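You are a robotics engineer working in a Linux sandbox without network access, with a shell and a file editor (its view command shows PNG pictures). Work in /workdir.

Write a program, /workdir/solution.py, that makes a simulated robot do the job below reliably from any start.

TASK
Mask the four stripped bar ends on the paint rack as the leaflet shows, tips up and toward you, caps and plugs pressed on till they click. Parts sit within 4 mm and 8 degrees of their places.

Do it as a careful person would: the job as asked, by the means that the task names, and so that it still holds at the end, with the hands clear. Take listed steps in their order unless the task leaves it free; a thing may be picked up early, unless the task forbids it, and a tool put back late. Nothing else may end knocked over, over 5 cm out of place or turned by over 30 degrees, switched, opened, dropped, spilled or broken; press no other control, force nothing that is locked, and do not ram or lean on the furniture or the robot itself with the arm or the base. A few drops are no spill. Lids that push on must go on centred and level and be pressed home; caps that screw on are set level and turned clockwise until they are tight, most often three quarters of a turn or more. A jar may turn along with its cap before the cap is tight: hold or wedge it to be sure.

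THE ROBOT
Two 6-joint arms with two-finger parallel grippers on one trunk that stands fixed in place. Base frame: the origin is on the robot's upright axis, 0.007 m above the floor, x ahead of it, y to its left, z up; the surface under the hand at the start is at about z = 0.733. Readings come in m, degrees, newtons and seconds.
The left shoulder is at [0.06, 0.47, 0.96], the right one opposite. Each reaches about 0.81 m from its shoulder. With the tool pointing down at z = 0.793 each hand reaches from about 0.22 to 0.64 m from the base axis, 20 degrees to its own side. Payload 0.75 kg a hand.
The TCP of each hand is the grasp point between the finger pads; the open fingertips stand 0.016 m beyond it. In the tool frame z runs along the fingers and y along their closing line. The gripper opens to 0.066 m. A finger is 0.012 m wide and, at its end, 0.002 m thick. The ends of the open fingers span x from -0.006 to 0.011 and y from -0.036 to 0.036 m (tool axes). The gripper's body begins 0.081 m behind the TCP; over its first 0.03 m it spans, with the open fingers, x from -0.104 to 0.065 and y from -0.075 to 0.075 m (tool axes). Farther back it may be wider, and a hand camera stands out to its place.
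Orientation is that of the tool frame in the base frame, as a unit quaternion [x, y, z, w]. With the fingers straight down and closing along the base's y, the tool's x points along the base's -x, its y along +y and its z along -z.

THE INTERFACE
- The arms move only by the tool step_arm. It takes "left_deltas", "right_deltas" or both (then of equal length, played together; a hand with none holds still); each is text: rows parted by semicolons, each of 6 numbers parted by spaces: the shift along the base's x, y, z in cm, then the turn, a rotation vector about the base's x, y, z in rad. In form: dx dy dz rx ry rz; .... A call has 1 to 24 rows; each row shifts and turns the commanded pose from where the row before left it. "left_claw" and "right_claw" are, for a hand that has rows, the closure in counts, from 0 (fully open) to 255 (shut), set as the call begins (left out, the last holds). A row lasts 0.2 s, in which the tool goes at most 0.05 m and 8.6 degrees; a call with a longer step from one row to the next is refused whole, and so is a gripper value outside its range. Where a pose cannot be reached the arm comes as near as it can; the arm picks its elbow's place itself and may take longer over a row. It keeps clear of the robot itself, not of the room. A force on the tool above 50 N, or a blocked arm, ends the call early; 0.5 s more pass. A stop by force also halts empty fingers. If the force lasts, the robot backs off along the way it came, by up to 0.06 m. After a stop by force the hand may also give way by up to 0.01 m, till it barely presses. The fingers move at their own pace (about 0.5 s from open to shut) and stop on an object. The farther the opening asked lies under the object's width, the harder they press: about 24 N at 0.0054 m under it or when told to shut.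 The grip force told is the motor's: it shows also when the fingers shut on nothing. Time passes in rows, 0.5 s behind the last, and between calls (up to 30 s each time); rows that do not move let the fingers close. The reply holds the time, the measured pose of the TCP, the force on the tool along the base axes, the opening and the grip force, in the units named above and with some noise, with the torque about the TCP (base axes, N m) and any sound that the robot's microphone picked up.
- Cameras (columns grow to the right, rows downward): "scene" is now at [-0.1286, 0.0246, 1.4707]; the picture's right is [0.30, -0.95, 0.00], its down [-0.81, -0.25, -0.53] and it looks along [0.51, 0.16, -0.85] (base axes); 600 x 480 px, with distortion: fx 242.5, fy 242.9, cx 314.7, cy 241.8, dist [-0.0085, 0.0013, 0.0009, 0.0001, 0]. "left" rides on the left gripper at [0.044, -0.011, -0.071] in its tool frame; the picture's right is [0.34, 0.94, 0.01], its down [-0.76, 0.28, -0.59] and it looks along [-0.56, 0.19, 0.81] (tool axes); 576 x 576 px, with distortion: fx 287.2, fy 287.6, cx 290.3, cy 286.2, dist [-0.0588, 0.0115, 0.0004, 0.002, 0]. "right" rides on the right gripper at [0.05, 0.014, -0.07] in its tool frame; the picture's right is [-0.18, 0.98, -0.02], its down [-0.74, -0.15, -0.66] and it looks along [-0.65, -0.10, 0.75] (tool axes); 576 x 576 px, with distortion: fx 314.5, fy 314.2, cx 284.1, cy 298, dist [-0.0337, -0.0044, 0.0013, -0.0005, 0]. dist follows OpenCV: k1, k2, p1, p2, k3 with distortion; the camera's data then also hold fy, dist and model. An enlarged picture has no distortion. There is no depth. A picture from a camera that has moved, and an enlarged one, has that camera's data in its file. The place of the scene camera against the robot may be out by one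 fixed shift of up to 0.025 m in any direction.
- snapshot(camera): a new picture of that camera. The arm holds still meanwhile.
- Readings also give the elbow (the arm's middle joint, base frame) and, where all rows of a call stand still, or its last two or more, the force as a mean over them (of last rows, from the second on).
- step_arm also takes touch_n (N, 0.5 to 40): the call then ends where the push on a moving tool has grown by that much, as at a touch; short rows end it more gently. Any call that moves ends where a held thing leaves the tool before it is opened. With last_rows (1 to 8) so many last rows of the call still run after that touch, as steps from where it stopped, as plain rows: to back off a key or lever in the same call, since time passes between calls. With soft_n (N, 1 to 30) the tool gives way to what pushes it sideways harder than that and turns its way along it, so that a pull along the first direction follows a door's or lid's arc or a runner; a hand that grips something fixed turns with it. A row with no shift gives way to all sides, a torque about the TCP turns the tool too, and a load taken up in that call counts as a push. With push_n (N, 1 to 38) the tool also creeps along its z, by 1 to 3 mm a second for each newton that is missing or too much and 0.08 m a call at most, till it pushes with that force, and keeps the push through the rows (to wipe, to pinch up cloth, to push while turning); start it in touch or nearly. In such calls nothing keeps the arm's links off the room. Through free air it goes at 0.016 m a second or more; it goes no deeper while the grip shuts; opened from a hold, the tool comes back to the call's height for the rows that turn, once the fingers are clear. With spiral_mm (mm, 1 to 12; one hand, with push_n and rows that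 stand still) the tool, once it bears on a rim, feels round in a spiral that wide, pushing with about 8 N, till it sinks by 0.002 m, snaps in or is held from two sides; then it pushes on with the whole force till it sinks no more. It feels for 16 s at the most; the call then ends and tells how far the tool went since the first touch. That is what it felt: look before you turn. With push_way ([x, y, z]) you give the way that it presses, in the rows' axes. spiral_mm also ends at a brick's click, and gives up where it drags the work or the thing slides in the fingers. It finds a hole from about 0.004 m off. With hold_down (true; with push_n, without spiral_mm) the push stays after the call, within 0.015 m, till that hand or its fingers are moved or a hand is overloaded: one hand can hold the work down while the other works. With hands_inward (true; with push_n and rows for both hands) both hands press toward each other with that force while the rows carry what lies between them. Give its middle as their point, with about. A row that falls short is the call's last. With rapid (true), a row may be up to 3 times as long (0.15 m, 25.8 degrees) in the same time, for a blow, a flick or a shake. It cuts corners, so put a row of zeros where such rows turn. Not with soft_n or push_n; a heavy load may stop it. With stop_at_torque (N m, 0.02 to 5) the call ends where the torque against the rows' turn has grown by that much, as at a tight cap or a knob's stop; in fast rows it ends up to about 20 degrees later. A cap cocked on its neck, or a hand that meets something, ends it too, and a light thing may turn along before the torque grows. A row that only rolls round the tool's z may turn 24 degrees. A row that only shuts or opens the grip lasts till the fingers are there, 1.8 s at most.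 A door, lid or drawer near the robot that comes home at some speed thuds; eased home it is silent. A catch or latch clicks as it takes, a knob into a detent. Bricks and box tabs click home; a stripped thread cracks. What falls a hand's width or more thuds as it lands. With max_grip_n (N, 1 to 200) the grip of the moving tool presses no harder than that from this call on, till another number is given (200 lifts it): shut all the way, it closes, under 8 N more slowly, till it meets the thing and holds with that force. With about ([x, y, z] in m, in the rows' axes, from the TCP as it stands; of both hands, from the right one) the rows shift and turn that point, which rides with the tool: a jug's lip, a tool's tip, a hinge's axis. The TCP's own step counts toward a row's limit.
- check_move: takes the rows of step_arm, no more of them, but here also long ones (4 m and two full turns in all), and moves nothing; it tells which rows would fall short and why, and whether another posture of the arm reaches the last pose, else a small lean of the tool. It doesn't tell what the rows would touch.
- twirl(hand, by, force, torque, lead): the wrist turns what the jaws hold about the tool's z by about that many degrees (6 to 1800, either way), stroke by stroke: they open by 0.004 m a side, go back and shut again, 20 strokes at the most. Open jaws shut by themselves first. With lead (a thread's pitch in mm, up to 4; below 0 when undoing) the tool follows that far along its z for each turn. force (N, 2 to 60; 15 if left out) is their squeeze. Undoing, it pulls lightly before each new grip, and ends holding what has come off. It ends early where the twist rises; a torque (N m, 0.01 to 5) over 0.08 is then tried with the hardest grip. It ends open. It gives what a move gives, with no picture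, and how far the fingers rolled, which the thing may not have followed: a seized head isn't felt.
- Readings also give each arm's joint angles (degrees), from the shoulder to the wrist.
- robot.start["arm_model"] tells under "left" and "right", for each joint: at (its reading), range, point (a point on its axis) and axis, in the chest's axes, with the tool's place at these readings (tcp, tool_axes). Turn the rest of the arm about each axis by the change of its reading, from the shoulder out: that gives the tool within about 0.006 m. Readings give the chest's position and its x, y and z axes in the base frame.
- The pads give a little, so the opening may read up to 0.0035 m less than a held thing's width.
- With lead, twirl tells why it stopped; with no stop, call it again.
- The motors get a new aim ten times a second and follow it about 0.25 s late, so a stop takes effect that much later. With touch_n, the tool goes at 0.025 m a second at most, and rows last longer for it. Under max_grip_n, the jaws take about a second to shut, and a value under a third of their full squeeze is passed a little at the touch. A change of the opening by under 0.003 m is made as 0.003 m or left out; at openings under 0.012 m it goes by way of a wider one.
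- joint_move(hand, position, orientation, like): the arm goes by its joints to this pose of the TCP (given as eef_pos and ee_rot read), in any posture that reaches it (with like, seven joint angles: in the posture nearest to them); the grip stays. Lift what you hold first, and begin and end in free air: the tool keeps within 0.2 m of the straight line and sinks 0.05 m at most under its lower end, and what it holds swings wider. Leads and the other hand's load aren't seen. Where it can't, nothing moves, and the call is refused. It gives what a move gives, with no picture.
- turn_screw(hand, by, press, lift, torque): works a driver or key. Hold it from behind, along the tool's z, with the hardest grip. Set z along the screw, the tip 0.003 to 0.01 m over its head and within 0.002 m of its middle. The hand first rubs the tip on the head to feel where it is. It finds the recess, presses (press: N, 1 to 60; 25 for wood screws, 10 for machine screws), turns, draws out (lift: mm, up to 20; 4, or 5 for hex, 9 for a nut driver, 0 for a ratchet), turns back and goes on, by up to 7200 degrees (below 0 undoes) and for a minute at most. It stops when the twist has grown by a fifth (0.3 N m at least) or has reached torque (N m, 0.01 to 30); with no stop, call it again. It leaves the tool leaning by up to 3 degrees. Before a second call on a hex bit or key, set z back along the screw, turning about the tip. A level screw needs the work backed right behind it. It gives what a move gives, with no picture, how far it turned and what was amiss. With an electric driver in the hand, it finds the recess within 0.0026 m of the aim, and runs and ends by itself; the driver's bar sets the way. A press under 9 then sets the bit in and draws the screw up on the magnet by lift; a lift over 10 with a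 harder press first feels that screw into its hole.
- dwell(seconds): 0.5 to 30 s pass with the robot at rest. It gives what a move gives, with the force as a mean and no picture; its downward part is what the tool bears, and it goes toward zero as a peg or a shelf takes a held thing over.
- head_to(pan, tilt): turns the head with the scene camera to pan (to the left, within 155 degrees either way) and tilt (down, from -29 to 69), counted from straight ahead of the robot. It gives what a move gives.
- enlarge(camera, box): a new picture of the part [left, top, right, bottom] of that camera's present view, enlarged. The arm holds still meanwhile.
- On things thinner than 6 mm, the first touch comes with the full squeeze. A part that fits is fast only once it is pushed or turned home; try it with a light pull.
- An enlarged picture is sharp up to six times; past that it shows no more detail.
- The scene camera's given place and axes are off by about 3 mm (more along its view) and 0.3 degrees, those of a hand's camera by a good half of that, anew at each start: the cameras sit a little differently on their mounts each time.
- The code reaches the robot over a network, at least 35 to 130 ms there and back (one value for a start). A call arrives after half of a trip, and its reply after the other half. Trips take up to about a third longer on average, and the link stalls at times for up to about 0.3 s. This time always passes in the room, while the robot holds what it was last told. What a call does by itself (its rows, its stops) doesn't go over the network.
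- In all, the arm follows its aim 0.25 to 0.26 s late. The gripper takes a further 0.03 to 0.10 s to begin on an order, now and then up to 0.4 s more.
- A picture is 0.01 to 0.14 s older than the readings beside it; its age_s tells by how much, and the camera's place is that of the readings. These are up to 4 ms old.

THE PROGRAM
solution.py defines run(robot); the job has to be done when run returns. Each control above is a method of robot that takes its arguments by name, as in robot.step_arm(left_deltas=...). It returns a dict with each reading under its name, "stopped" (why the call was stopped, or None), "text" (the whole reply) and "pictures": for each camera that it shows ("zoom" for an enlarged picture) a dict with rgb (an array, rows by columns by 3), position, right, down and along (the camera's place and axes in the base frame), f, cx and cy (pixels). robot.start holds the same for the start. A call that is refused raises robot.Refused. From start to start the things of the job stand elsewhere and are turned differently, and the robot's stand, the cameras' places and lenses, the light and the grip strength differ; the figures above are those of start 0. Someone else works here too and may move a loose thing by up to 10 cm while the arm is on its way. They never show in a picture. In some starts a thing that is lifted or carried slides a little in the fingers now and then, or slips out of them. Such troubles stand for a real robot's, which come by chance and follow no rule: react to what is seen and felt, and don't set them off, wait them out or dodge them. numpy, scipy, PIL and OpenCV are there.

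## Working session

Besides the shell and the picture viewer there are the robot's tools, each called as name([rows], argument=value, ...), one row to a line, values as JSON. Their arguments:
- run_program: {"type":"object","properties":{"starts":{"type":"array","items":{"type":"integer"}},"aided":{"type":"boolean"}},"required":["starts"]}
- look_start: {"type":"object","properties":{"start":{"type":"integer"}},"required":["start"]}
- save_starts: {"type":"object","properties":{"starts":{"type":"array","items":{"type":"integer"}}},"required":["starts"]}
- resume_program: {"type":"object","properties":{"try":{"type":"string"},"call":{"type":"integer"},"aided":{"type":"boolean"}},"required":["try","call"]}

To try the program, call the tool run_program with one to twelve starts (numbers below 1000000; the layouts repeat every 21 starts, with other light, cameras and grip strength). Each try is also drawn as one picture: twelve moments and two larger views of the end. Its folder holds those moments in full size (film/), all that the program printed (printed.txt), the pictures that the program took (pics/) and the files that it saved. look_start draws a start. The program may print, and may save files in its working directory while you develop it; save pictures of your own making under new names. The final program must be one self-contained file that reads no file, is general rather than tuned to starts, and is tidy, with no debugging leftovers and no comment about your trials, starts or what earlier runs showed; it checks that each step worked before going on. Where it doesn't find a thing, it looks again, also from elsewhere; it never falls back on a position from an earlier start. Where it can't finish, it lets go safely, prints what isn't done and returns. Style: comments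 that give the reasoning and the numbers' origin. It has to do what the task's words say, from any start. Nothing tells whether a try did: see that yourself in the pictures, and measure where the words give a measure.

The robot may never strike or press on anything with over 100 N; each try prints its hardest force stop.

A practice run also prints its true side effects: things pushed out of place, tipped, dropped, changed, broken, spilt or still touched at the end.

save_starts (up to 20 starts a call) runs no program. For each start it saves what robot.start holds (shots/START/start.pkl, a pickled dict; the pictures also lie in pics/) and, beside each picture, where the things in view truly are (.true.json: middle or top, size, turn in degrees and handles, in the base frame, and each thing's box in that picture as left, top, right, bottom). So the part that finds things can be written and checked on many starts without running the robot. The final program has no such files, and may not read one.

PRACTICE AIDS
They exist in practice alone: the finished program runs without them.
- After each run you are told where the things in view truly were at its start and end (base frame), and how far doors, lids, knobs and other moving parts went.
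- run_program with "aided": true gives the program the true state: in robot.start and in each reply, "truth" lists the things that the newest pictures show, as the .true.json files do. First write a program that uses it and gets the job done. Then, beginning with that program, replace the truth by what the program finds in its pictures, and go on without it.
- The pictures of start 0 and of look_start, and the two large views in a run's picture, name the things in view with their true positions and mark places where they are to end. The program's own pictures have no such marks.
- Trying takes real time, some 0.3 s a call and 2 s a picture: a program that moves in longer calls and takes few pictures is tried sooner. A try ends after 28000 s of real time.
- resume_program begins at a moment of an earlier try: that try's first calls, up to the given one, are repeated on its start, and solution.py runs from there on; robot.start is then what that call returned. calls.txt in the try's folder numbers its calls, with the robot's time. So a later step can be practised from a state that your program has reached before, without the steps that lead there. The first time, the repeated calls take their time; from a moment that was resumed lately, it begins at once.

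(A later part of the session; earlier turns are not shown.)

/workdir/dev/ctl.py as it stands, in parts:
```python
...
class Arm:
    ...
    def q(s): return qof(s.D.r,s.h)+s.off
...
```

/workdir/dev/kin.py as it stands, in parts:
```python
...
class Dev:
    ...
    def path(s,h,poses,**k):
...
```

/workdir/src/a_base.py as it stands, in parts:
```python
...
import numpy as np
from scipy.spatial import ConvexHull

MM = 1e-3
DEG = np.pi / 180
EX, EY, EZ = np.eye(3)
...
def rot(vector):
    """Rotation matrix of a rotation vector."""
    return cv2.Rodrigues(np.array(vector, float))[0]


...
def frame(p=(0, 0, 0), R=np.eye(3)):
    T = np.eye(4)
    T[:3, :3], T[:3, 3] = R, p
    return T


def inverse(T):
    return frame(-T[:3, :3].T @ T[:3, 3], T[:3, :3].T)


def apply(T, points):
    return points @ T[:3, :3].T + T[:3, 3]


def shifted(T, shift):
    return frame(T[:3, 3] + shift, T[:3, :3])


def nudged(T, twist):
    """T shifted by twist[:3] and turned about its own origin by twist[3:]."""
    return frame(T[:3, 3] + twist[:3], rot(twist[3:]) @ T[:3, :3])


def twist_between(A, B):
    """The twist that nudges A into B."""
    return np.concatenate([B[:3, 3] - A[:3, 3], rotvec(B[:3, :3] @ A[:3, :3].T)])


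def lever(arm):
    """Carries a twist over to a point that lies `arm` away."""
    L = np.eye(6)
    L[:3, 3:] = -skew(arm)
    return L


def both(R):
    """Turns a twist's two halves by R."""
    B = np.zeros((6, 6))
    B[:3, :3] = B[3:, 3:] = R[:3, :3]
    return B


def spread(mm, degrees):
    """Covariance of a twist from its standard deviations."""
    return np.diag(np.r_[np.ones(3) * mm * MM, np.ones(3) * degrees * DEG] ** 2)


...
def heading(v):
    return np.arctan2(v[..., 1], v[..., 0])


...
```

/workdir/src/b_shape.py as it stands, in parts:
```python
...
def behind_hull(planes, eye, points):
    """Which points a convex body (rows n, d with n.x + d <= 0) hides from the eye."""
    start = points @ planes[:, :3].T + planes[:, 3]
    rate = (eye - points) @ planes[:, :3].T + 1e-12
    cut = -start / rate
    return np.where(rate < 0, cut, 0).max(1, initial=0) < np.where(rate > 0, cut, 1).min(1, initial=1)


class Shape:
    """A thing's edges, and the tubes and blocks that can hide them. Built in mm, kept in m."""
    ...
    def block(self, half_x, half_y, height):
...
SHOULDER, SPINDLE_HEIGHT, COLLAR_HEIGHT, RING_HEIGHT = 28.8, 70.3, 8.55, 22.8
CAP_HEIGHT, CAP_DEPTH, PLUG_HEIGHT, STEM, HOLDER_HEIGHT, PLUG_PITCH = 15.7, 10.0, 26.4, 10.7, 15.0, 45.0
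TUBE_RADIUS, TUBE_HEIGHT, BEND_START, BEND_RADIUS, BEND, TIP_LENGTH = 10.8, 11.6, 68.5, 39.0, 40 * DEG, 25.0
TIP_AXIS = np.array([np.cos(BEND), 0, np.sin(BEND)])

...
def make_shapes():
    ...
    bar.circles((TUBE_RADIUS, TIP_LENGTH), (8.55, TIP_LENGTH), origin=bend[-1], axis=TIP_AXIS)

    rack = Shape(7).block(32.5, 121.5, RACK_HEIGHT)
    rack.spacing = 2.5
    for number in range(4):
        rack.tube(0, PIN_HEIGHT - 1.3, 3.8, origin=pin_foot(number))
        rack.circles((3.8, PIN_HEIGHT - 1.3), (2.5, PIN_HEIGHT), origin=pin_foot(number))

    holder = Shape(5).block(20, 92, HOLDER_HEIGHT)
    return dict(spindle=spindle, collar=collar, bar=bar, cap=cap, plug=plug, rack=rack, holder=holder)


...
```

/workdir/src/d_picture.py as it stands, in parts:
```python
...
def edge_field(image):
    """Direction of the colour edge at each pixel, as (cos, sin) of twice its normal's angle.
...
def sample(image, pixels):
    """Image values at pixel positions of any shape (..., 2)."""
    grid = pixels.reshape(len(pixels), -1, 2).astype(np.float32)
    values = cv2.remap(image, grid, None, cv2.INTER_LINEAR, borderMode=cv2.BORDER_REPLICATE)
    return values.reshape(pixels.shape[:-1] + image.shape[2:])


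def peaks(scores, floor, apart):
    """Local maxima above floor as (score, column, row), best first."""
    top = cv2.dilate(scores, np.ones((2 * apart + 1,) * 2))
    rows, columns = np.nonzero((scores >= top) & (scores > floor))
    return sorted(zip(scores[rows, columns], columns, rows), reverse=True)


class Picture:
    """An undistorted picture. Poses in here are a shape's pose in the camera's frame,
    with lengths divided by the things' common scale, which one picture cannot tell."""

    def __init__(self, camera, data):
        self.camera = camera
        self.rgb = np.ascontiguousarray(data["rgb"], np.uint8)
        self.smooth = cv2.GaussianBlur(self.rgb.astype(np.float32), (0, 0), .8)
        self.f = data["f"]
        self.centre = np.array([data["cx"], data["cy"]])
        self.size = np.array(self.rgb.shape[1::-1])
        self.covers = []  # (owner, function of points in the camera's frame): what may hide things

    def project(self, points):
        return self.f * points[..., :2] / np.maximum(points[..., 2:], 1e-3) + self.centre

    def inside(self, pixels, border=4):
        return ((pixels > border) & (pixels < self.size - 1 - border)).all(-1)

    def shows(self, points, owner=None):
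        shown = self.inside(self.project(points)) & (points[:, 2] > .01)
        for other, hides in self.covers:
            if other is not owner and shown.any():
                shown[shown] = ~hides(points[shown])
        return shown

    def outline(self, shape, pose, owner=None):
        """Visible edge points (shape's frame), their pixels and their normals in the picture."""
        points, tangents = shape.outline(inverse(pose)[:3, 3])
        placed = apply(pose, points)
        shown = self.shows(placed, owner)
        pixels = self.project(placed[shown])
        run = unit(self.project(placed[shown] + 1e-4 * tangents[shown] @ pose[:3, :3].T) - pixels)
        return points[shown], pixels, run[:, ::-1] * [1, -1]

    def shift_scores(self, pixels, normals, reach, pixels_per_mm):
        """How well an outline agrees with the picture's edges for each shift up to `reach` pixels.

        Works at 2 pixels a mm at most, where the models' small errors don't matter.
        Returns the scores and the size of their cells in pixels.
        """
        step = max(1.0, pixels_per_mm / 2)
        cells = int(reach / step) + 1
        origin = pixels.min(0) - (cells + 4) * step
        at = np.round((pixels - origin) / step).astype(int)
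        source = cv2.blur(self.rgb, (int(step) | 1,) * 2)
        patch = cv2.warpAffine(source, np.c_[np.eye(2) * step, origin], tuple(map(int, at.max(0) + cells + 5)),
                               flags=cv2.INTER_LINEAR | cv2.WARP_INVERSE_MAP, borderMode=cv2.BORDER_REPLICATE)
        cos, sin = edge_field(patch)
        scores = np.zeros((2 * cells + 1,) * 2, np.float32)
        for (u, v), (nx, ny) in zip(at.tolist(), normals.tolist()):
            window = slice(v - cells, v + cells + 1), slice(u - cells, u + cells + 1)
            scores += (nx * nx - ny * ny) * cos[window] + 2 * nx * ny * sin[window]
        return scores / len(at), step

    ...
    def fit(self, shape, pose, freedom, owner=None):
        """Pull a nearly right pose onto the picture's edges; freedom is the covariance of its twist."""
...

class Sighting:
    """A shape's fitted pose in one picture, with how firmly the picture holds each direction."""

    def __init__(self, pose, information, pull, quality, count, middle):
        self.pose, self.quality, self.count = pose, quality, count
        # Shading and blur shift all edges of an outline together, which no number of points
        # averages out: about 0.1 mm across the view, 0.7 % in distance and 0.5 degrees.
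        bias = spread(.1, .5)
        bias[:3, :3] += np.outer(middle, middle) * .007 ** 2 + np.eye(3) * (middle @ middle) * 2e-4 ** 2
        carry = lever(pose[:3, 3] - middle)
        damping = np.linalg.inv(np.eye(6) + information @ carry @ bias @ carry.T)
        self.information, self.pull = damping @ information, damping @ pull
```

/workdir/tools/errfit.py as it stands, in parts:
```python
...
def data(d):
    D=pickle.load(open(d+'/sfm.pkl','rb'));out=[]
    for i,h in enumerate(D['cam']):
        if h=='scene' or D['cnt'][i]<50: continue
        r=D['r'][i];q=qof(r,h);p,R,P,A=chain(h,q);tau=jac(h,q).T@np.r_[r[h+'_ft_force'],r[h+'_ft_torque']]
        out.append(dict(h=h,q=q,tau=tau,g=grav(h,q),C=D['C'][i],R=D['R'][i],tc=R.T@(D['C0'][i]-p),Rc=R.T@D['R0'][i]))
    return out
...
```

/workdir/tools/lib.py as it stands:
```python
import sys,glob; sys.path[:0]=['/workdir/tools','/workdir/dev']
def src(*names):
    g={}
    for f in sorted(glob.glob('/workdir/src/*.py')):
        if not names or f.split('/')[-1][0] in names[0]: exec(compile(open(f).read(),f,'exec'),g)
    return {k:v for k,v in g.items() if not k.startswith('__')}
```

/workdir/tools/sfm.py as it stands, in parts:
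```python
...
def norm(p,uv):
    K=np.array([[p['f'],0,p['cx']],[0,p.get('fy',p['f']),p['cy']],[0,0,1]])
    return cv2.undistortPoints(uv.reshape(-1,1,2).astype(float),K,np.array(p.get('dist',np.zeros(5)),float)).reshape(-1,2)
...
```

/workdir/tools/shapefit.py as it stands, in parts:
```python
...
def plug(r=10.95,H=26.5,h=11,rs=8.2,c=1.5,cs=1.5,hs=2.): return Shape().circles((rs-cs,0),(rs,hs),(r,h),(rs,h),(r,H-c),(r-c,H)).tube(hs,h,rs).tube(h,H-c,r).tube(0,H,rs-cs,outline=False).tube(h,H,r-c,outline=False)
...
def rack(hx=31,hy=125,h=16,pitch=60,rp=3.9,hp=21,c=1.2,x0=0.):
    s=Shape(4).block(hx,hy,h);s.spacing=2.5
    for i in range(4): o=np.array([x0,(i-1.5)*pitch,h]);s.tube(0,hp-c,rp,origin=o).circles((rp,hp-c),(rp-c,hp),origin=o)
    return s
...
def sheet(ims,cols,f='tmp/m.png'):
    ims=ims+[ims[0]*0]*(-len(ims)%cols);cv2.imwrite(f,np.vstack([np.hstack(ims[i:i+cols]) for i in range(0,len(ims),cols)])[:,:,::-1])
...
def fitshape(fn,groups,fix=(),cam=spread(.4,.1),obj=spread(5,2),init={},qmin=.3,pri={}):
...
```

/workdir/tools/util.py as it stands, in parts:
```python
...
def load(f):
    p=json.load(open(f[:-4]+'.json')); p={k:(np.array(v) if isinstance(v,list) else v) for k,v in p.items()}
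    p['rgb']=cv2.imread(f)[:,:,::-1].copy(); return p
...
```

View /workdir/tmp/m.png

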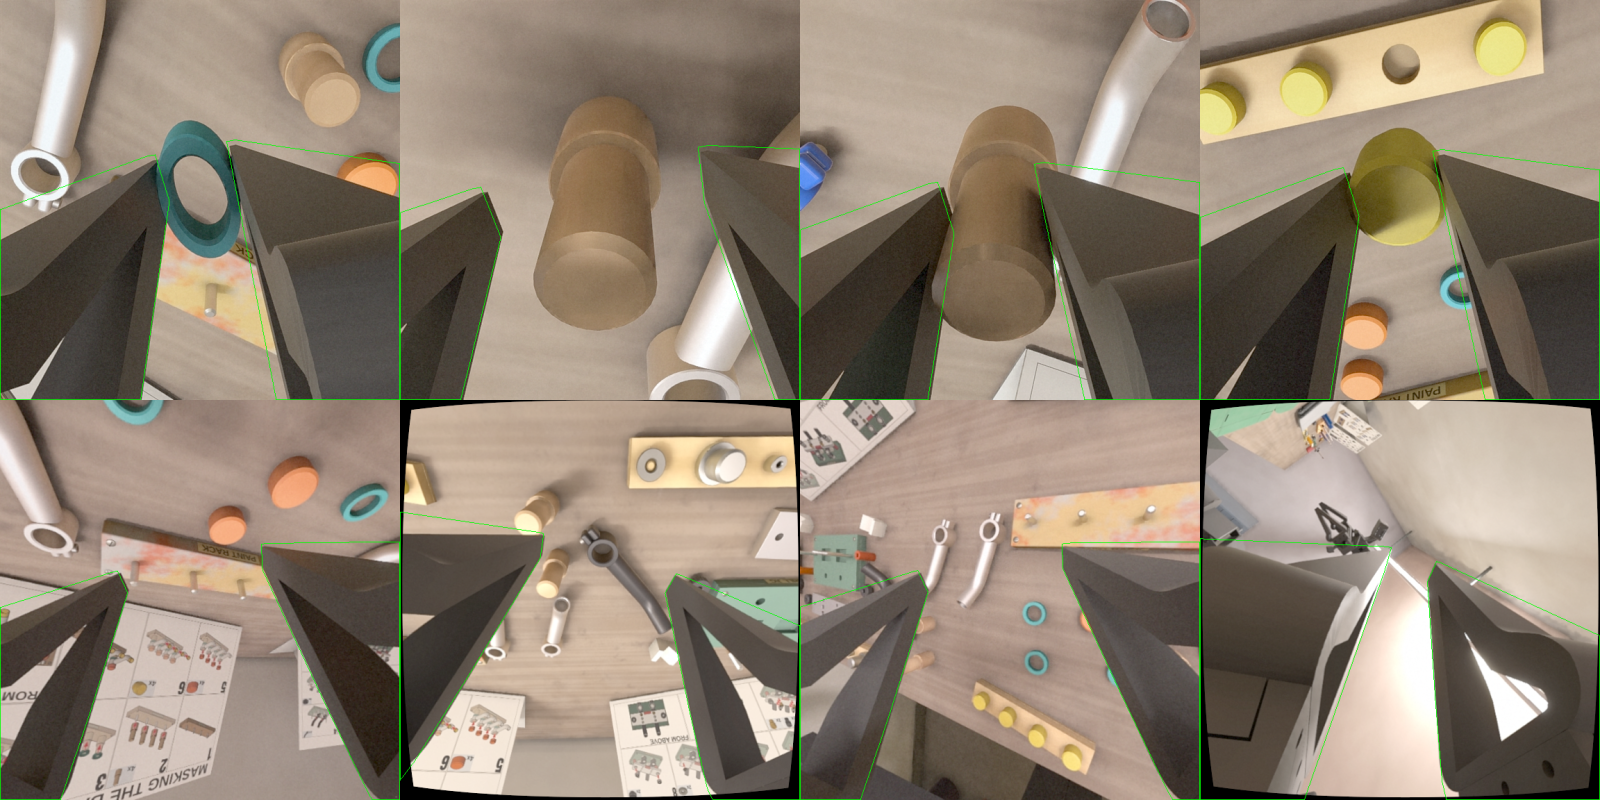

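```bash
cd /workdir; cat > src/c_robot.py <<'E'
# ---------------------------------------------------------------- the robot's body

# Link lengths and ranges are those of robot.start["arm_model"]. Of the seven readings the third
# never moves, and the left arm counts three of the others the other way round.
SIDES = ("left", "right")
SHOULDERS = {"left": np.array([.06, .47, .96]), "right": np.array([.06, -.47, .96])}
MIRROR = {"left": np.array([-1, 1, 1, -1, 1, -1]), "right": np.ones(6)}
UPPER_ARM, FOREARM, HAND = np.array([.0595, 0, .3]), .3, .2
JOINT_LOW = np.array([-175, -104, 2, -175, -105, -175]) * DEG
JOINT_HIGH = np.array([175, 70, 178, 175, 126, 175]) * DEG
WIDEST = .066


def arm_pose(side, q):
    """The tool's pose at these joint angles, and its twist per joint (6 x 6)."""
    waist = rot(EZ * q[0])
    elbow = SHOULDERS[side] + waist @ rot(EY * q[1]) @ UPPER_ARM
    forearm = waist @ rot(EY * (q[1] + q[2])) @ rot(EZ * q[3])
    wrist = elbow + FOREARM * forearm[:, 2]
    R = forearm @ rot(EY * q[4]) @ rot(EZ * q[5])
    tcp = wrist + HAND * R[:, 2]
    axes = np.array([EZ, waist[:, 1], waist[:, 1], forearm[:, 2], forearm[:, 1], R[:, 2]])
    points = np.array([SHOULDERS[side], SHOULDERS[side], elbow, wrist, wrist, wrist])
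    return frame(tcp, R), np.c_[np.cross(axes, tcp - points), axes].T


def arm_joints(side, tools, roll_near=0.0):
    """Joint angles (..., 6) for tool poses (..., 4, 4), elbow up; nan where out of reach.

    Of the wrist's two solutions, this is the one whose forearm roll is nearer to roll_near.
    """
    wrist = tools[..., :3, 3] - HAND * tools[..., :3, 2] - SHOULDERS[side]
    waist, out, up = heading(wrist), np.hypot(wrist[..., 0], wrist[..., 1]), wrist[..., 2]
    upper, crank = np.linalg.norm(UPPER_ARM), np.arctan2(UPPER_ARM[0], UPPER_ARM[2])
    cos = (out ** 2 + up ** 2 - upper ** 2 - FOREARM ** 2) / (2 * upper * FOREARM)
    bend = np.arccos(np.where(abs(cos) < 1, cos, np.nan))
    pitch = np.arctan2(out, up) - np.arctan2(FOREARM * np.sin(bend), upper + FOREARM * cos) + bend
    cw, sw, cp, sp = np.cos(waist), np.sin(waist), np.cos(pitch), np.sin(pitch)
    forearm = np.stack([cw * cp, sw * cp, -sp, -sw, cw, 0 * cw, cw * sp, sw * sp, cp], -1)
    M = forearm.reshape(np.shape(waist) + (3, 3)) @ tools[..., :3, :3]
    sign = np.where(M[..., 0, 2] * np.cos(roll_near) + M[..., 1, 2] * np.sin(roll_near) < 0, -1, 1)
    return np.stack([waist, pitch - bend - crank, bend + crank,
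                     np.arctan2(sign * M[..., 1, 2], sign * M[..., 0, 2]),
                     sign * np.arccos(np.clip(M[..., 2, 2], -1, 1)),
                     np.arctan2(sign * M[..., 2, 1], -sign * M[..., 2, 0])], -1)


def refined_joints(side, q, tool):
    """Joint readings come in tenths of a degree, a mm at the tool; the tool's pose is told finer."""
    T, J = arm_pose(side, q)
    weight = 1 / np.repeat([.1 * MM, .1 * DEG], 3)
    A = J * weight[:, None]
    return q + np.linalg.solve(A.T @ A + np.eye(6) / (.1 * DEG) ** 2, A.T @ (weight * twist_between(T, tool)))


# One finger as a convex body, in mm in the tool frame, with y counted from its pad. This and the
# boxes of the hand (x, y and z ranges) were read off pictures of one hand taken by the other.
FINGER_CORNERS = MM * np.array([(x, y, z) for z, xs, ys in (
    (15.7, (-2.5, 10), (0, 2)), (-35, (-20, 20), (5, 25)), (-55, (-26, 31), (7, 28)), (-75, (-19, 22), (7, 28)))
    for x in xs for y in ys])
FINGER = ConvexHull(FINGER_CORNERS)
HAND_BOXES = MM * np.array([
    [(-36, 31), (-77, 77), (-110, -75)],    # finger rail
    [(-60, 35), (-35, 35), (-200, -110)],   # motor and wrist
    [(-113, -60), (-25, 25), (-138, -93)],  # unused camera on the back of the hand
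])


def behind_fingers(opening, eye, points):
    """Which points the two fingers hide from the eye (tool frame)."""
    pad = EY * opening / 2
    return (behind_hull(FINGER.equations, eye - pad, points - pad)
            | behind_hull(FINGER.equations, eye * [1, -1, 1] - pad, points * [1, -1, 1] - pad))


E
python - <<'E'
s=open('/workdir/src/d_picture.py').read()
a=s.index('    def __init__(self, camera, data):');b=s.index('    def project(')
s=s[:a]+'''    def __init__(self, camera, data):
        self.camera = camera
        self.rgb = np.ascontiguousarray(data["rgb"], np.uint8)
        self.smooth = cv2.GaussianBlur(self.rgb, (0, 0), .8)
        self.f = data["f"]
        self.centre = np.array([data["cx"], data["cy"]])
        self.size = np.array(self.rgb.shape[1::-1])
        self.told = told_pose(data)
        self.covers = []  # what may hide things: owner, corners in the picture, test of points

'''+s[b:]
a=s.index('    def shows(');b=s.index('    def outline(')
s=s[:a]+'''    def shows(self, points, owner=None):
        """Which points (camera's frame) are in the picture and hidden by no other thing."""
        pixels = self.project(points)
        shown = self.inside(pixels) & (points[:, 2] > .01)
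        for other, low, high, hides in self.covers:
            near = shown & ((pixels > low) & (pixels < high)).all(1)
            if other is not owner and near.any():
                shown[near] = ~hides(points[near])
        return shown

'''+s[b:]
s=s.replace("source = cv2.blur(self.rgb, (int(step) | 1,) * 2)","source = self.rgb if step < 2 else cv2.blur(self.rgb, (int(step) | 1,) * 2)")
s=s.replace('''class Picture:
''','''def told_pose(data):
    """A camera's pose as the robot tells it (x right, y down, z along the view)."""
    u, _, vt = np.linalg.svd(np.c_[data["right"], data["down"], data["along"]])
    return frame(data["position"], u @ vt)


class Picture:
''')
s=s.replace('''

class Sighting:''','''
    def best_fit(self, shape, poses, reach, freedom, owner=None, tries=3):
        """The best fit from several rough poses, each of which may be off by `reach` across the view."""
        starts = []
        for pose in poses:
            points, pixels, normals = self.outline(shape, pose, owner)
            if len(points) >= 20:
                depth = apply(pose, points)[:, 2].mean()
                scores, step = self.shift_scores(pixels, normals, reach * self.f / depth, MM * self.f / depth)
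                _, score, _, cell = cv2.minMaxLoc(scores)
                shift = (np.array(cell) - len(scores) // 2) * step * depth / self.f
                starts.append((score * len(points) ** .25, shifted(pose, np.r_[shift, 0])))
        starts.sort(key=lambda start: -start[0])
        fits = [self.fit(shape, pose, freedom, owner) for _, pose in starts[:tries]]
        return max(filter(None, fits), key=lambda fit: fit.quality * fit.count ** .25, default=None)


class Sighting:''')
s=s.replace('''        self.information, self.pull = damping @ information, damping @ pull
''','''        information = damping @ information
        self.root = np.linalg.cholesky((information + information.T) / 2 + np.eye(6)).T
        self.rest = np.linalg.solve(self.root.T, damping @ pull)

    def misfit(self, pose):
        """How far a pose is from what was seen, in standard deviations (6 numbers)."""
        return self.rest - self.root @ twist_between(self.pose, pose)
''')
open('/workdir/src/d_picture.py','w').write(s)
E
cat > src/e_world.py <<'E'
# ---------------------------------------------------------------- what is known

class Thing:
    def __init__(self, kind, slot):
        self.kind, self.shape, self.slot = kind, SHAPES[kind], slot
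        self.turn = np.eye(3)  # the orientation that its slot's small turn is counted from
        self.hand = None       # the side that holds it; its slot is then in that tool's frame
        self.seat = None       # the number of the pin that it is mounted over
        self.known = False


class World:
    """One Kalman filter over the arms' and cameras' errors and the poses of all things.

    The true tool lies degrees away from its reading, but nearly all of that is a fixed offset of
    each joint, which pictures of known things reveal. The rest, the "wobble", is remembered only
    as long as the hand stays near the same place.
    """
    OFFSETS = {"left": slice(0, 6), "right": slice(6, 12)}
    WOBBLE = {"left": slice(12, 18), "right": slice(18, 24)}
    MOUNT = {"left": slice(24, 30), "right": slice(30, 36), "scene": slice(36, 42)}
    TABLE, SCALE = 42, 43
    WOBBLE_SPREAD = spread(.5, .12)

    def __init__(self, mounts):
        kinds = ["rack", "holder"] + 4 * ["spindle", "collar", "bar", "cap", "plug"]
        self.things = [Thing(kind, slice(44 + 6 * i, 50 + 6 * i)) for i, kind in enumerate(kinds)]
        self.rack, self.holder = self.things[:2]
        self.mounts = mounts  # each hand camera's pose in its tool's frame, as told
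        self.joints, self.opening, self.last_look = {}, {}, {}
        self.x = np.zeros(44 + 6 * len(kinds))
        self.P = np.zeros((len(self.x),) * 2)
        # The spreads are a little wider than the errors that the robot's description names.
        for side in SIDES:
            self.loosen(self.OFFSETS[side], np.diag(np.array([.8, .5, .5, 2.5, 1.5, 2]) * DEG) ** 2)
            self.loosen(self.WOBBLE[side], self.WOBBLE_SPREAD)
            self.loosen(self.MOUNT[side], spread(1.6, .2))
        self.loosen(self.MOUNT["scene"], spread(14, 1.2))
        self.x[[self.TABLE, self.SCALE]] = .74, 1.01
        self.P[self.TABLE, self.TABLE], self.P[self.SCALE, self.SCALE] = .012 ** 2, .06 ** 2

    @property
    def table(self):
        return self.x[self.TABLE]

    @property
    def scale(self):
        return self.x[self.SCALE]

    def known(self, kind=None):
        return [thing for thing in self.things if thing.known and kind in (None, thing.kind)]

    def loosen(self, slot, covariance):
        self.P[slot, slot] += covariance

    # Each of the next four returns a pose and its twist per entry of the state.

    def tool(self, side):
        T, per_joint = arm_pose(side, self.joints[side] + self.x[self.OFFSETS[side]])
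        J = np.zeros((6, len(self.x)))
        J[:, self.OFFSETS[side]], J[:, self.WOBBLE[side]] = per_joint, np.eye(6)
        return nudged(T, self.x[self.WOBBLE[side]]), J

    def _carried(self, side, local, slot):
        tool, J = self.tool(side) if side else (np.eye(4), np.zeros((6, len(self.x))))
        T = tool @ nudged(local, self.x[slot])
        J = lever(T[:3, 3] - tool[:3, 3]) @ J
        J[:, slot] = both(tool)
        return T, J

    def camera(self, picture):
        name = picture.camera
        if name == "scene":
            return self._carried(None, picture.told, self.MOUNT[name])
        return self._carried(name, self.mounts[name], self.MOUNT[name])

    def locate(self, thing):
        return self._carried(thing.hand, frame(R=thing.turn), thing.slot)

    def pose(self, thing):
        return self.locate(thing)[0]

    def skin(self, shape, pose):
        return apply(pose, shape.skin * self.scale)

    def _relative(self, viewer, thing):
        (A, JA), (B, JB) = viewer, self.locate(thing)
        return inverse(A) @ B, both(A.T) @ (JB - lever(B[:3, 3] - A[:3, 3]) @ JA)

    def expected(self, picture, thing):
        """The thing's pose as the picture should show it, and its twist per entry of the state."""
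        T, J = self._relative(self.camera(picture), thing)
        T[:3, 3] /= self.scale
        J[:3, self.SCALE] -= T[:3, 3]
        J[:3] /= self.scale
        return T, J

    def to_picture(self, picture, pose):
        T = inverse(self.camera(picture)[0]) @ pose
        return frame(T[:3, 3] / self.scale, T[:3, :3])

    def from_picture(self, picture, pose):
        return self.camera(picture)[0] @ frame(pose[:3, 3] * self.scale, pose[:3, :3])

    def _put(self, thing, pose, J, noise, hand=None):
        """Forget where the thing was. J tells what its new pose depends on."""
        linked = J @ self.P
        self.P[thing.slot], self.P[:, thing.slot] = linked, linked.T
        self.P[thing.slot, thing.slot] = linked @ J.T + noise
        self.x[thing.slot] = np.r_[pose[:3, 3], 0, 0, 0]
        thing.turn, thing.hand, thing.known = pose[:3, :3].copy(), hand, True

    def put_on_table(self, thing, pose, doubt=30.0, lies_flat=True):
        J = np.zeros((6, len(self.x)))
        J[2, self.TABLE] = 1
        lift, tilt = (.2, .3) if lies_flat else (3, 6)
        self._put(thing, pose, J, spread([doubt, doubt, lift], [tilt, tilt, 3]))
        thing.seat = None

    def put_on(self, thing, base, local, noise):
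        """The thing sits on another, at `local` (unscaled) in that one's frame."""
        T, J = self.locate(base)
        arm = T[:3, :3] @ local[:3, 3]
        J = lever(arm * self.scale) @ J
        J[:3, self.SCALE] += arm
        self._put(thing, frame(T[:3, 3] + arm * self.scale, (T @ local)[:3, :3]), J, noise)

    def put_in_hand(self, thing, side, held, noise):
        """The pads centre and square the thing; along them it stays where it was seen."""
        J = self._relative(self.tool(side), thing)[1]
        self._put(thing, held, J * np.array([1, 0, 1, 0, 1, 0])[:, None], noise, side)
        thing.seat = None

    def prepare(self, picture):
        """Let the wobble fade by the way gone since the last picture, and note what hides what."""
        side, picture.covers = picture.camera, []
        if side != "scene":
            way = twist_between(self.last_look.get(side, np.eye(4)), picture.told)
            keep = np.exp(-np.linalg.norm(way / np.repeat([.15, 30 * DEG], 3)) - .02)
            self.last_look[side], slot = picture.told, self.WOBBLE[side]
            self.x[slot] *= keep
            self.P[slot] *= keep
            self.P[:, slot] *= keep
            self.loosen(slot, (1 - keep ** 2) * self.WOBBLE_SPREAD)
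            mount, opening = nudged(self.mounts[side], self.x[self.MOUNT[side]]), self.opening[side]
            picture.covers.append((side, 0, picture.size,
                                   lambda points: behind_fingers(opening, mount[:3, 3], apply(mount, points))))
        for thing in self.known():
            self.add_cover(picture, thing)

    def add_cover(self, picture, thing):
        pose = self.expected(picture, thing)[0]
        pixels, back = picture.project(apply(pose, thing.shape.skin[::5])), inverse(pose)
        if picture.inside(pixels).any():
            picture.covers.append((thing, pixels.min(0) - 8, pixels.max(0) + 8,
                                   lambda points: thing.shape.hides(back[:3, 3], apply(back, points))))

    def absorb(self, picture, sightings):
        """Update the state from {thing: sighting}; returns those that agree with all the rest."""
        if not sightings:
            return {}
        before = self.x.copy()
        weights = np.ones(len(sightings))
        for _ in range(4):
            rows = [(sighting, *self.expected(picture, thing)) for thing, sighting in sightings.items()]
            H = np.vstack([sighting.root @ J for sighting, _, J in rows])
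            misfit = np.concatenate([sighting.misfit(T) for sighting, T, _ in rows]) + H @ (self.x - before)
            HP = H @ self.P
            gain = np.linalg.solve(HP @ H.T + np.diag(np.repeat(1 / weights, 6)), HP).T
            self.x = before + gain @ misfit
            squares = ((misfit - H @ (self.x - before)).reshape(-1, 6) ** 2).sum(1)
            weights = 1 / (1 + (squares / 25) ** 2)
        self.P -= gain @ HP
        self.P = (self.P + self.P.T) / 2
        return {thing: sighting for (thing, sighting), square in zip(sightings.items(), squares) if square < 80}

    def observe(self, picture, things):
        """Look for things where they are expected and learn from them; returns {thing: sighting}.

        While the camera's pose is vague only the small, round things match. They settle it,
        and a second round gets the long ones.
        """
        seen = self.absorb(picture, self._match(picture, things))
        if seen:
            seen.update(self.absorb(picture, self._match(picture, [t for t in things if t not in seen])))
        return seen

    def in_view(self, picture, thing):
        """The thing's expected outline, if enough of it shows to know it by."""
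        pose = self.expected(picture, thing)[0]
        if any(cover[0] is thing for cover in picture.covers) and picture.f * MM > .65 * pose[2, 3]:
            outline = picture.outline(thing.shape, pose, thing)
            if len(outline[0]) >= max(22, .1 * len(thing.shape.edges)):
                return outline
        return None

    def _match(self, picture, things):
        entries, options, rows, noise = [], [], [], []
        for thing in things:
            outline = self.in_view(picture, thing)
            if outline is None:
                continue
            (points, pixels, normals), (pose, J) = outline, self.expected(picture, thing)
            middle = apply(pose, points).mean(0)
            per_m = picture.f / middle[2]
            row = per_m * np.c_[np.eye(2), -middle[:2] / middle[2]] @ (lever(middle - pose[:3, 3]) @ J)[:3]
            reach = 3.5 * np.sqrt(np.diag(row @ self.P @ row.T).max()) + 2 * MM * per_m
            scores, step = picture.shift_scores(pixels, normals, min(reach, 90), MM * per_m)
            found = np.array(peaks(scores, .2, 2)[:6])
            if len(found):
                # A true outline scores 0.4 to 0.9 and clutter up to about 0.25.
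                worth = 30 * (found[:, 0] - .15) * min(1, len(points) / 70) ** .5
                options.append(np.c_[worth, (found[:, 1:] - len(scores) // 2) * step])
                noise.append(np.linalg.inv(normals.T @ normals / len(normals) + .01 * np.eye(2)) * step ** 2)
                entries.append((thing, pose, J, per_m))
                rows.append(row)
        if not entries:
            return {}
        H = np.vstack(rows)
        S = H @ self.P @ H.T + block_diag(*noise)
        shifts = consistent_shifts(options, S, noise)
        if not shifts:
            return {}
        used = np.ravel([(2 * i, 2 * i + 1) for i in shifts])
        gain = np.linalg.solve(S[np.ix_(used, used)], H[used] @ self.P).T
        change, P = gain @ np.concatenate(list(shifts.values())), self.P - gain @ H[used] @ self.P
        sightings = {}
        for i, shift in shifts.items():
            thing, pose, J, per_m = entries[i]
            start = shifted(nudged(pose, J @ change), np.r_[shift - rows[i] @ change, 0] / per_m)
            sighting = picture.fit(thing.shape, start, 2 * J @ P @ J.T + spread(.5, .7), thing)
            if sighting and sighting.quality > .33:
                sightings[thing] = sighting
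        return sightings


def consistent_shifts(options, S, noise):
    """Choose at most one shift per thing, so that together they are likeliest.

    options holds rows (worth, du, dv) for each thing, S the joint covariance of all shifts.
    Each of the best rows is tried as a seed and then grown by whatever fits it best.
    """
    def grow(seed):
        mean, cov, chosen, total, offers = np.zeros(len(S)), S, {}, 0.0, seed
        while offers:
            gains = []
            for i, rows in offers.items():
                pair = slice(2 * i, 2 * i + 2)
                off, own = rows[:, 1:] - mean[pair], cov[pair, pair]
                gain = rows[:, 0] - (np.sum(off @ np.linalg.inv(own) * off, 1)
                                     + np.log(np.linalg.det(own) / np.linalg.det(noise[i]))) / 2
                gains.append((gain.max(), i, gain.argmax()))
            gain, i, row = max(gains)
            if gain < 0:
                break
            pair, total, chosen[i] = slice(2 * i, 2 * i + 2), total + gain, offers[i][row, 1:]
            share = cov[:, pair] @ np.linalg.inv(cov[pair, pair])
            mean, cov = mean + share @ (chosen[i] - mean[pair]), cov - share @ cov[pair]
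            offers = {j: rows for j, rows in enumerate(options) if j not in chosen}
        return total, chosen

    seeds = sorted(((row[0], i, j) for i, rows in enumerate(options) for j, row in enumerate(rows)), reverse=True)
    return max((grow({i: options[i][j:j + 1]}) for _, i, j in seeds[:8]), key=lambda result: result[0])[1]


E
sed -i 's/^from scipy.spatial import ConvexHull/from scipy.linalg import block_diag\nfrom scipy.spatial import ConvexHull, cKDTree/' src/a_base.py
cat > src/f_search.py <<'E'
# ---------------------------------------------------------------- finding things

# Hue (degrees) and saturation ranges, wide enough for the cameras' colour casts. Shape tells the
# parts apart; colour only rules out look-alikes such as the painted bar ends.
COLOURS = {"collar": ((150, 215), (.25, 1)), "cap": ((-5, 36), (.45, 1)), "plug": ((37, 70), (.45, 1)),
           "spindle": ((8, 55), (.15, .65)), "bar": ((-60, 300), (0, .3))}
# The circles on top of an upright part: their height and radii, and a radius with plain colour (mm).
TOP_CIRCLES = {"collar": (8.5, (16, 11.5), 14), "cap": (14, (15.5,), 7), "plug": (25.5, (10.3,), 5),
               "spindle": (69, (9.8,), 4), "bar": (RING_HEIGHT, (16, 11), 13.5)}


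def has_colour(kind, rgb):
    """Which of these colours (n x 3) a part of that kind may have."""
    hue, saturation, _ = cv2.cvtColor(np.float32(rgb).reshape(1, -1, 3) / 255, cv2.COLOR_RGB2HSV)[0].T
    hue = (hue + 60) % 360 - 60
    (hue_low, hue_high), (low, high) = COLOURS[kind]
    return (hue >= hue_low) & (hue <= hue_high) & (saturation >= low) & (saturation <= high)


def standing(kind, place, yaw=0.0):
    """The pose of a thing that stands upright at that place."""
    if kind == "bar":  # its ring is taller than its tube, so it tips forward a little
        return frame(place + .3 * MM * EZ, rot(EZ * yaw) @ rot(EY * 1.1 * DEG))
    return frame(place, rot(EZ * yaw))


class TopView:
    """A picture laid out on the table's plane, a pixel per mm; rows follow x and columns y."""
    CORNER, SIZE = np.array([.16, -.64]), (680, 1280)  # all that the arms can reach

    def __init__(self, world, picture):
        self.world, self.picture, self.level = world, picture, world.table
        camera = world.camera(picture)[0]
        self.eye, back = camera[:3, 3], inverse(camera)
        lens = np.r_[np.c_[np.eye(2) * picture.f, picture.centre], [EZ]]
        plane = lens @ np.c_[back[:3, 1] * MM, back[:3, 0] * MM, apply(back, np.r_[self.CORNER, self.level])]
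        self.rgb, self.covered = (
            cv2.warpPerspective(image, plane, self.SIZE[::-1], flags=cv2.INTER_LINEAR | cv2.WARP_INVERSE_MAP)
            for image in (picture.rgb, picture.rgb.any(2).astype(np.uint8)))
        self.field = edge_field(self.rgb)

    def magnification(self, height):
        return (self.eye[2] - self.level) / (self.eye[2] - self.level - height)

    def foot(self, column, row, height):
        """The place on the table under a point of that height which shows at this pixel."""
        shown = self.CORNER + np.array([row, column]) * MM
        return np.r_[self.eye[:2] + (shown - self.eye[:2]) / self.magnification(height), self.level]

    def pixels(self, points):
        shown = self.eye[:2] + (points[:, :2] - self.eye[:2]) * self.magnification(points[:, 2:] - self.level)
        return (shown - self.CORNER)[:, ::-1] / MM

    def circles(self, kind):
        """Places where the top of an upright part of that kind seems to be, likeliest first."""
        height, radii, plain = TOP_CIRCLES[kind]
        height *= self.world.scale * MM
        size = self.world.scale * self.magnification(height)
        v, u = np.mgrid[-24:25, -24:25]
        ring = sum(np.exp(-(np.hypot(u, v) - radius * size) ** 2 / 1.5) for radius in radii)
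        scores = sum(cv2.filter2D(channel, -1, wave(2 * np.arctan2(v, u)) * ring / ring.sum())
                     for channel, wave in zip(self.field, (np.cos, np.sin)))
        angle = np.arange(16) * np.pi / 8
        dimmest = .8 * np.median(self.rgb[self.covered > 0][::50]) if kind == "bar" else 0
        places = []
        for _, column, row in peaks(scores, .3, 4):
            colour = np.median(sample(self.rgb, [column, row] + plain * size * np.c_[np.cos(angle), np.sin(angle)]), 0)
            if has_colour(kind, colour)[0] and colour.min() >= dimmest:
                places.append(self.foot(column, row, height))
        return places

    def boards(self, half_x, half_y, height, yaws):
        """Places and yaws at which a board's top face (sizes in mm) seems to be, likeliest first."""
        height *= self.world.scale * MM
        half_x, half_y = (round(half * self.world.scale * self.magnification(height) / 2) for half in (half_x, half_y))
        cos, sin = edge_field(cv2.resize(self.rgb, None, fx=.5, fy=.5, interpolation=cv2.INTER_AREA))
        found = []
        for yaw in yaws:
            turn = cv2.getRotationMatrix2D((cos.shape[1] / 2, cos.shape[0] / 2), yaw / DEG, 1)
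            upright = cv2.warpAffine(np.float32(cos * np.cos(2 * yaw) - sin * np.sin(2 * yaw)), turn,
                                     cos.shape[::-1], flags=cv2.INTER_LINEAR | cv2.WARP_INVERSE_MAP)
            ends = cv2.dilate(cv2.blur(upright, (1, 2 * half_x + 1)), np.ones((1, 2)))
            sides = cv2.dilate(cv2.blur(-upright, (2 * half_y + 1, 1)), np.ones((2, 1)))
            edges = np.array([np.roll(ends, half_y, 1), np.roll(ends, -half_y, 1),
                              np.roll(sides, half_x, 0), np.roll(sides, -half_x, 0)])
            for score, column, row in peaks(edges.mean(0) + edges.min(0), .5, 10)[:3]:
                found.append((score, self.foot(*(2 * turn @ [column, row, 1] - .5), height), yaw))
        return [entry[1:] for entry in sorted(found, key=lambda entry: -entry[0])]


def adopt(world, picture, thing, sighting, height=0.0):
    """Enter an upright thing, whose origin is that high over the table, where it was sighted."""
    pose, eye = world.from_picture(picture, sighting.pose), world.camera(picture)[0][:3, 3]
    ray = pose[:3, 3] - eye
    place = eye + ray * (world.table + height - eye[2]) / ray[2]
    world.put_on_table(thing, standing(thing.kind, place, heading(pose[:3, 0])))
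    thing.known = bool(world.absorb(picture, {thing: sighting}))
    if thing.known:
        world.add_cover(picture, thing)


def search_freedom(world, pose):
    """How far a fit may stray from a rough pose: mostly along the view, while the scale is vague."""
    freedom = spread(2, 2)
    freedom[:3, :3] += np.outer(pose[:3, 3], pose[:3, 3]) * (.04 if len(world.known()) < 3 else .006) ** 2
    return freedom


def find_upright(world, picture):
    """Search a picture for the parts and boards whose places aren't known."""
    view = TopView(world, picture)
    for kind in ("cap", "collar", "spindle", "plug", "bar"):
        missing = [thing for thing in world.things if thing.kind == kind and not thing.known]
        if not missing:
            continue
        found = []
        for place in view.circles(kind)[:10]:
            if all(np.linalg.norm(world.pose(other)[:2, 3] - place[:2]) > .015 for other in world.known()):
                yaws = np.arange(0, 360, 3) * DEG if kind == "bar" else [0]
                poses = [world.to_picture(picture, standing(kind, place, yaw)) for yaw in yaws]
                sighting = picture.best_fit(SHAPES[kind], poses, 3 * MM, search_freedom(world, poses[0]))
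                if sighting and sighting.quality > (.42 if kind == "bar" else .52):
                    found.append((sighting, place))
        found.sort(key=lambda entry: -entry[0].quality)
        for thing in missing:
            if found:
                sighting, place = found[0]
                found = [entry for entry in found if np.linalg.norm(entry[1] - place) > .015]
                adopt(world, picture, thing, sighting, (HOLDER_HEIGHT - STEM) * MM if kind == "plug" else 0)
    if not world.rack.known:  # it faces the robot
        boards = TopView(world, picture).boards(32.5, 121.5, RACK_HEIGHT, np.arange(-36, 37, 1.2) * DEG)
        find_board(world, picture, world.rack, [standing("rack", *board) for board in boards[:12]])
    plugs = [world.pose(plug)[:3, 3] for plug in world.known("plug") if plug.seat is None and not plug.hand]
    if plugs and not world.holder.known:  # it is under the plugs, with the first of them in any hole
        yaws = [heading(plug - plugs[0]) + np.pi / 2 for plug in plugs[1:]] or np.arange(0, 180, 2) * DEG
        find_board(world, picture, world.holder, [
            standing("holder", np.r_[plugs[0][:2], world.table], yaw) @ frame(EY * hole * PLUG_PITCH * world.scale * MM)
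            for yaw in yaws for hole in (-1.5, -.5, .5, 1.5)])


def find_board(world, picture, thing, poses):
    poses = [world.to_picture(picture, pose) for pose in poses]
    sighting = poses and picture.best_fit(thing.shape, poses, 3 * MM, search_freedom(world, poses[0]), tries=5)
    if sighting and sighting.quality > .4:
        adopt(world, picture, thing, sighting)


def stitched(tiles):
    """One picture's data from enlarged parts of the same view."""
    f = tiles[0]["f"]
    corners = np.array([(np.array(corner) - (tile["cx"], tile["cy"])) * f / tile["f"]
                        for tile in tiles for corner in ((0, 0), np.shape(tile["rgb"])[1::-1])])
    centre, size = -corners.min(0), tuple(int(n) for n in np.ptp(corners, axis=0))
    rgb = np.zeros(size[::-1] + (3,), np.uint8)
    for tile in tiles:
        zoom = f / tile["f"]
        place = np.c_[np.eye(2) * zoom, centre - zoom * np.array([tile["cx"], tile["cy"]])]
        source = np.ascontiguousarray(tile["rgb"], np.uint8)
        core = np.pad(np.ones(np.subtract(source.shape[:2], 6), np.uint8), 3)
        inner = cv2.warpAffine(core, place, size, flags=cv2.INTER_NEAREST) > 0
        rgb[inner] = cv2.warpAffine(source, place, size, flags=cv2.INTER_CUBIC)[inner]
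    return dict(tiles[0], rgb=rgb, cx=centre[0], cy=centre[1])


E
cat > tmp/s2.py <<'E'
import sys;sys.path.insert(0,'tools')
from shapefit import *
import shapefit
globals().update(src('abcdef'))
import json,time
ims=[]
def holder(hx=20,hy=92,h=15): return Shape(4).block(hx,hy,h)
def rack2(hx=32.5,hy=121.5,h=17.2,pitch=61,hp=25.5,x0=0.): return rack(hx,hy,h,pitch,3.8,hp,1.3,x0)
for s in range(10):
    t0=time.time();p=Picture('scene',stitched([load(f) for f in sorted(glob.glob(f'data/survey{s}/*zoom.png'))]));W=World({});Q={}
    ab=W.absorb
    def absorb(pic,ss): Q.update(ss);return ab(pic,ss)
    W.absorb=absorb;find_upright(W,p)
    print(s,len(W.known()),'%.1fs'%(time.time()-t0),'k %.3f'%W.scale,' '.join(k[:3]+':'+','.join('%.0f/%.0f'%(Q[t].quality*100,(Q[t].misfit(W.expected(p,t)[0])**2).sum()) for t in W.known(k)) for k in SHAPES))
    pl=np.array([W.pose(t)[:3,3] for t in W.known('plug')]);D=np.linalg.norm(pl[:,None]-pl,axis=2);i,j=np.unravel_index(D.argmax(),D.shape);print('   plug pitch',D.max()/3e-3/W.scale)
    sc=lambda T:frame(T[:3,3]/W.scale,T[:3,:3]);p.T=sc(W.camera(p)[0]);p.p=dict(file='x');cov=p.covers;p.covers=[c for c in cov if c[0] not in(W.holder,W.rack)]
    import io,contextlib
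    with contextlib.redirect_stdout(io.StringIO()) as o:
        ims+=fitshape(holder,[(sc(standing('holder',np.r_[pl.mean(0)[:2],W.table],heading(pl[i]-pl[j])+np.pi/2)),[p])],obj=spread([2,2,.1],[.1,.1,1]),cam=spread(.1,.001),qmin=0,init=dict(hx=18,hy=D.max()/2e-3/W.scale+22))[1]
        if W.rack.known: ims+=fitshape(rack2,[(sc(W.pose(W.rack)),[p])],obj=spread([2,2,.1],[.1,.1,1]),cam=spread(.1,.001),qmin=0)[1]
    print('  ',*[l for l in o.getvalue().split('\n') if '=' in l])
sheet([cv2.resize(i,(300,300),interpolation=cv2.INTER_AREA) for i in ims[:12]],6)
E
export OMP_NUM_THREADS=1; rm tmp/m.png; time python tmp/s2.py 2>&1 | grep -v '\^\^' | sed 's/([0-9.]*)//g'
```

```text
0 18 2.2s k 1.051 spi:81/0,78/3 col:75/0,73/0,71/0 bar:84/1,82/1,78/0,73/0 cap:83/1,79/0,78/1,78/0 plu:79/5,72/3,69/1,65/1 rac:72/9 hol:
   plug pitch 45.38888619702309
   holder 1 hx=17.65 hy=88.98 h=12.70 rack2 1 hx=31.34 hy=121.44 h=19.81 pitch=60.27 hp=27.88 x0=-2.39
1 6 1.7s k 0.976 spi: col: bar:47/18 cap:80/1,79/0,79/1,79/0 plu: rac:69/5 hol:
Traceback (most recent call last):
  File "/workdir/tmp/s2.py", line 15, in <module>
    pl=np.array([W.pose(t)[:3,3] for t in W.known('plug')]);D=np.linalg.norm(pl[:,None]-pl,axis=2);i,j=np.unravel_index(D.argmax,D.shape);print('   plug pitch',D.max/3e-3/W.scale)
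numpy.exceptions.AxisError: axis 2 is out of bounds for array of dimension 2
real	0m4.557s
user	0m4.446s
sys	0m0.184s
```

View /workdir/tmp/m.png

```text
The path /workdir/tmp/m.png does not exist. Please provide a valid path.
```

```bash
cd /workdir; python - <<'E'
s=open('/workdir/src/f_search.py').read()
s=s.replace("    view = TopView(world, picture)\n    for kind in (\"cap\"","    for kind in (\"cap\"").replace("for place in view.circles(kind)[:10]","for place in TopView(world, picture).circles(kind)[:10]")
open('/workdir/src/f_search.py','w').write(s)
s=open('/workdir/src/b_shape.py').read()
s=s.replace("26.4, 10.7, 15.0, 45.0","26.4, 10.7, 13.0, 45.4").replace("block(20, 92,","block(17.7, 89,")
open('/workdir/src/b_shape.py','w').write(s)
E
sed -i 's/(HOLDER_HEIGHT - STEM) \* MM if kind/HOLE_FLOOR * MM if kind/' src/f_search.py; sed -i 's/^TIP_AXIS = /HOLE_FLOOR = 4.7  # a plug in its holder stands this high over the table\nTIP_AXIS = /' src/b_shape.py
export OMP_NUM_THREADS=1; time python tmp/s2.py 2>&1 | grep -v '\^\^' | sed 's/([0-9.]*)//g'
```

```text
0 19 2.4s k 1.051 spi:81/0,78/3 col:75/0,73/0,73/0,71/0 bar:84/1,82/1,78/0,73/0 cap:83/1,79/0,78/0,78/1 plu:79/5,72/3,68/1,65/1 rac:71/9 hol:
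   plug pitch 45.36048656887816
   holder 1 hx=17.66 hy=88.97 h=12.71 rack2 1 hx=31.34 hy=121.46 h=19.82 pitch=60.27 hp=27.98 x0=-2.47
1 19 2.1s k 0.977 spi:81/1,74/1 col:79/0,77/0,75/1,74/1 bar:79/0,76/7,73/3,72/1 cap:80/0,79/0,79/1,79/0 plu:71/3,70/1,66/1,63/2 rac:69/10 hol:
   plug pitch 45.31970804462225
   holder 1 hx=17.77 hy=89.35 h=9.31 rack2 1 hx=31.32 hy=121.56 h=19.87 pitch=60.23 hp=29.98 x0=-4.57
2 20 2.7s k 0.962 spi:85/1,85/1 col:80/0,77/0,76/0,75/1 bar:77/0,76/1,75/1,72/0 cap:88/0,87/0,86/0,85/0 plu:76/2,74/2,73/2,71/3 rac:74/8 hol:91/1
   plug pitch 45.11566174069669
   holder 1 hx=17.69 hy=88.29 h=13.47 rack2 1 hx=31.50 hy=121.72 h=19.07 pitch=60.80 hp=24.34 x0=1.62
3 20 2.8s k 0.983 spi:84/0,76/0 col:76/0,75/0,74/0,73/0 bar:82/0,82/1,79/1,74/0 cap:85/0,83/0,81/0,78/0 plu:79/3,76/3,76/2,73/3 rac:69/11 hol:90/1
   plug pitch 45.09484482350509
   holder 1 hx=17.69 hy=88.35 h=13.43 rack2 1 hx=31.39 hy=121.62 h=19.49 pitch=60.74 hp=24.36 x0=1.52
4 20 2.8s k 1.012 spi:83/0,80/1 col:78/0,75/0,75/0,74/0 bar:83/0,80/0,79/0,76/1 cap:88/1,87/0,86/1,84/0 plu:78/2,77/1,76/2,76/1 rac:71/10 hol:91/4
   plug pitch 44.98173974457237
   holder 1 hx=17.61 hy=88.04 h=13.24 rack2 1 hx=31.36 hy=121.52 h=19.71 pitch=60.56 hp=26.15 x0=-0.17
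5 21 2.8s k 0.979 spi:77/0,75/1,72/2 col:75/0,74/0,72/0,72/0 bar:83/1,80/0,74/1,69/0 cap:86/0,85/1,81/0,79/0 plu:67/1,64/0,62/0,61/0 rac:69/9 hol:71/0
   plug pitch 45.22930589049864
   holder 1 hx=17.61 hy=88.27 h=17.99 rack2 1 hx=31.47 hy=121.49 h=19.72 pitch=60.17 hp=30.34 x0=-4.43
6 20 2.8s k 1.077 spi:84/0,80/1 col:77/0,76/0,74/0,73/0 bar:85/1,83/1,80/0,77/0 cap:86/0,84/0,83/0,82/0 plu:80/3,78/2,78/3,76/2 rac:70/11 hol:90/4
   plug pitch 45.06039265987417
   holder 1 hx=17.65 hy=88.20 h=13.37 rack2 1 hx=31.34 hy=121.54 h=19.22 pitch=60.75 hp=24.27 x0=2.41
7 19 2.8s k 1.017 spi:82/1,80/1 col:78/0,78/0,77/0,77/1 bar:81/0,79/0,77/0,57/2 cap:87/0,86/0,86/0,84/0 plu:73/2,69/3,69/2,65/1 rac:71/8 hol:
   plug pitch 45.5093463410377
   holder 1 hx=17.50 hy=88.95 h=15.22 rack2 1 hx=31.50 hy=121.69 h=19.55 pitch=60.46 hp=28.21 x0=-2.27
8 20 2.9s k 1.038 spi:83/1,81/0 col:75/1,73/0,73/0,68/5 bar:80/1,78/0,69/5,58/1 cap:86/1,81/0,80/1,68/1 plu:69/9,66/6,65/2,63/2 rac:70/10 hol:69/45
   plug pitch 45.345890734473215
   holder 1 hx=17.56 hy=88.26 h=16.06 rack2 1 hx=31.30 hy=121.56 h=19.70 pitch=60.86 hp=22.76 x0=2.65
9 20 2.3s k 1.017 spi:85/0,78/1 col:82/0,79/0,76/0,74/0 bar:75/0,73/0,71/1,69/2 cap:86/1,86/1,81/0,74/1 plu:70/2,69/3,69/3,66/1 rac:71/11 hol:89/3
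   plug pitch 45.386994764479844
   holder 1 hx=17.57 hy=88.35 h=16.21 rack2 1 hx=31.34 hy=121.66 h=20.04 pitch=60.36 hp=28.14 x0=-2.46
real	0m29.797s
user	0m29.883s
sys	0m0.755s
```

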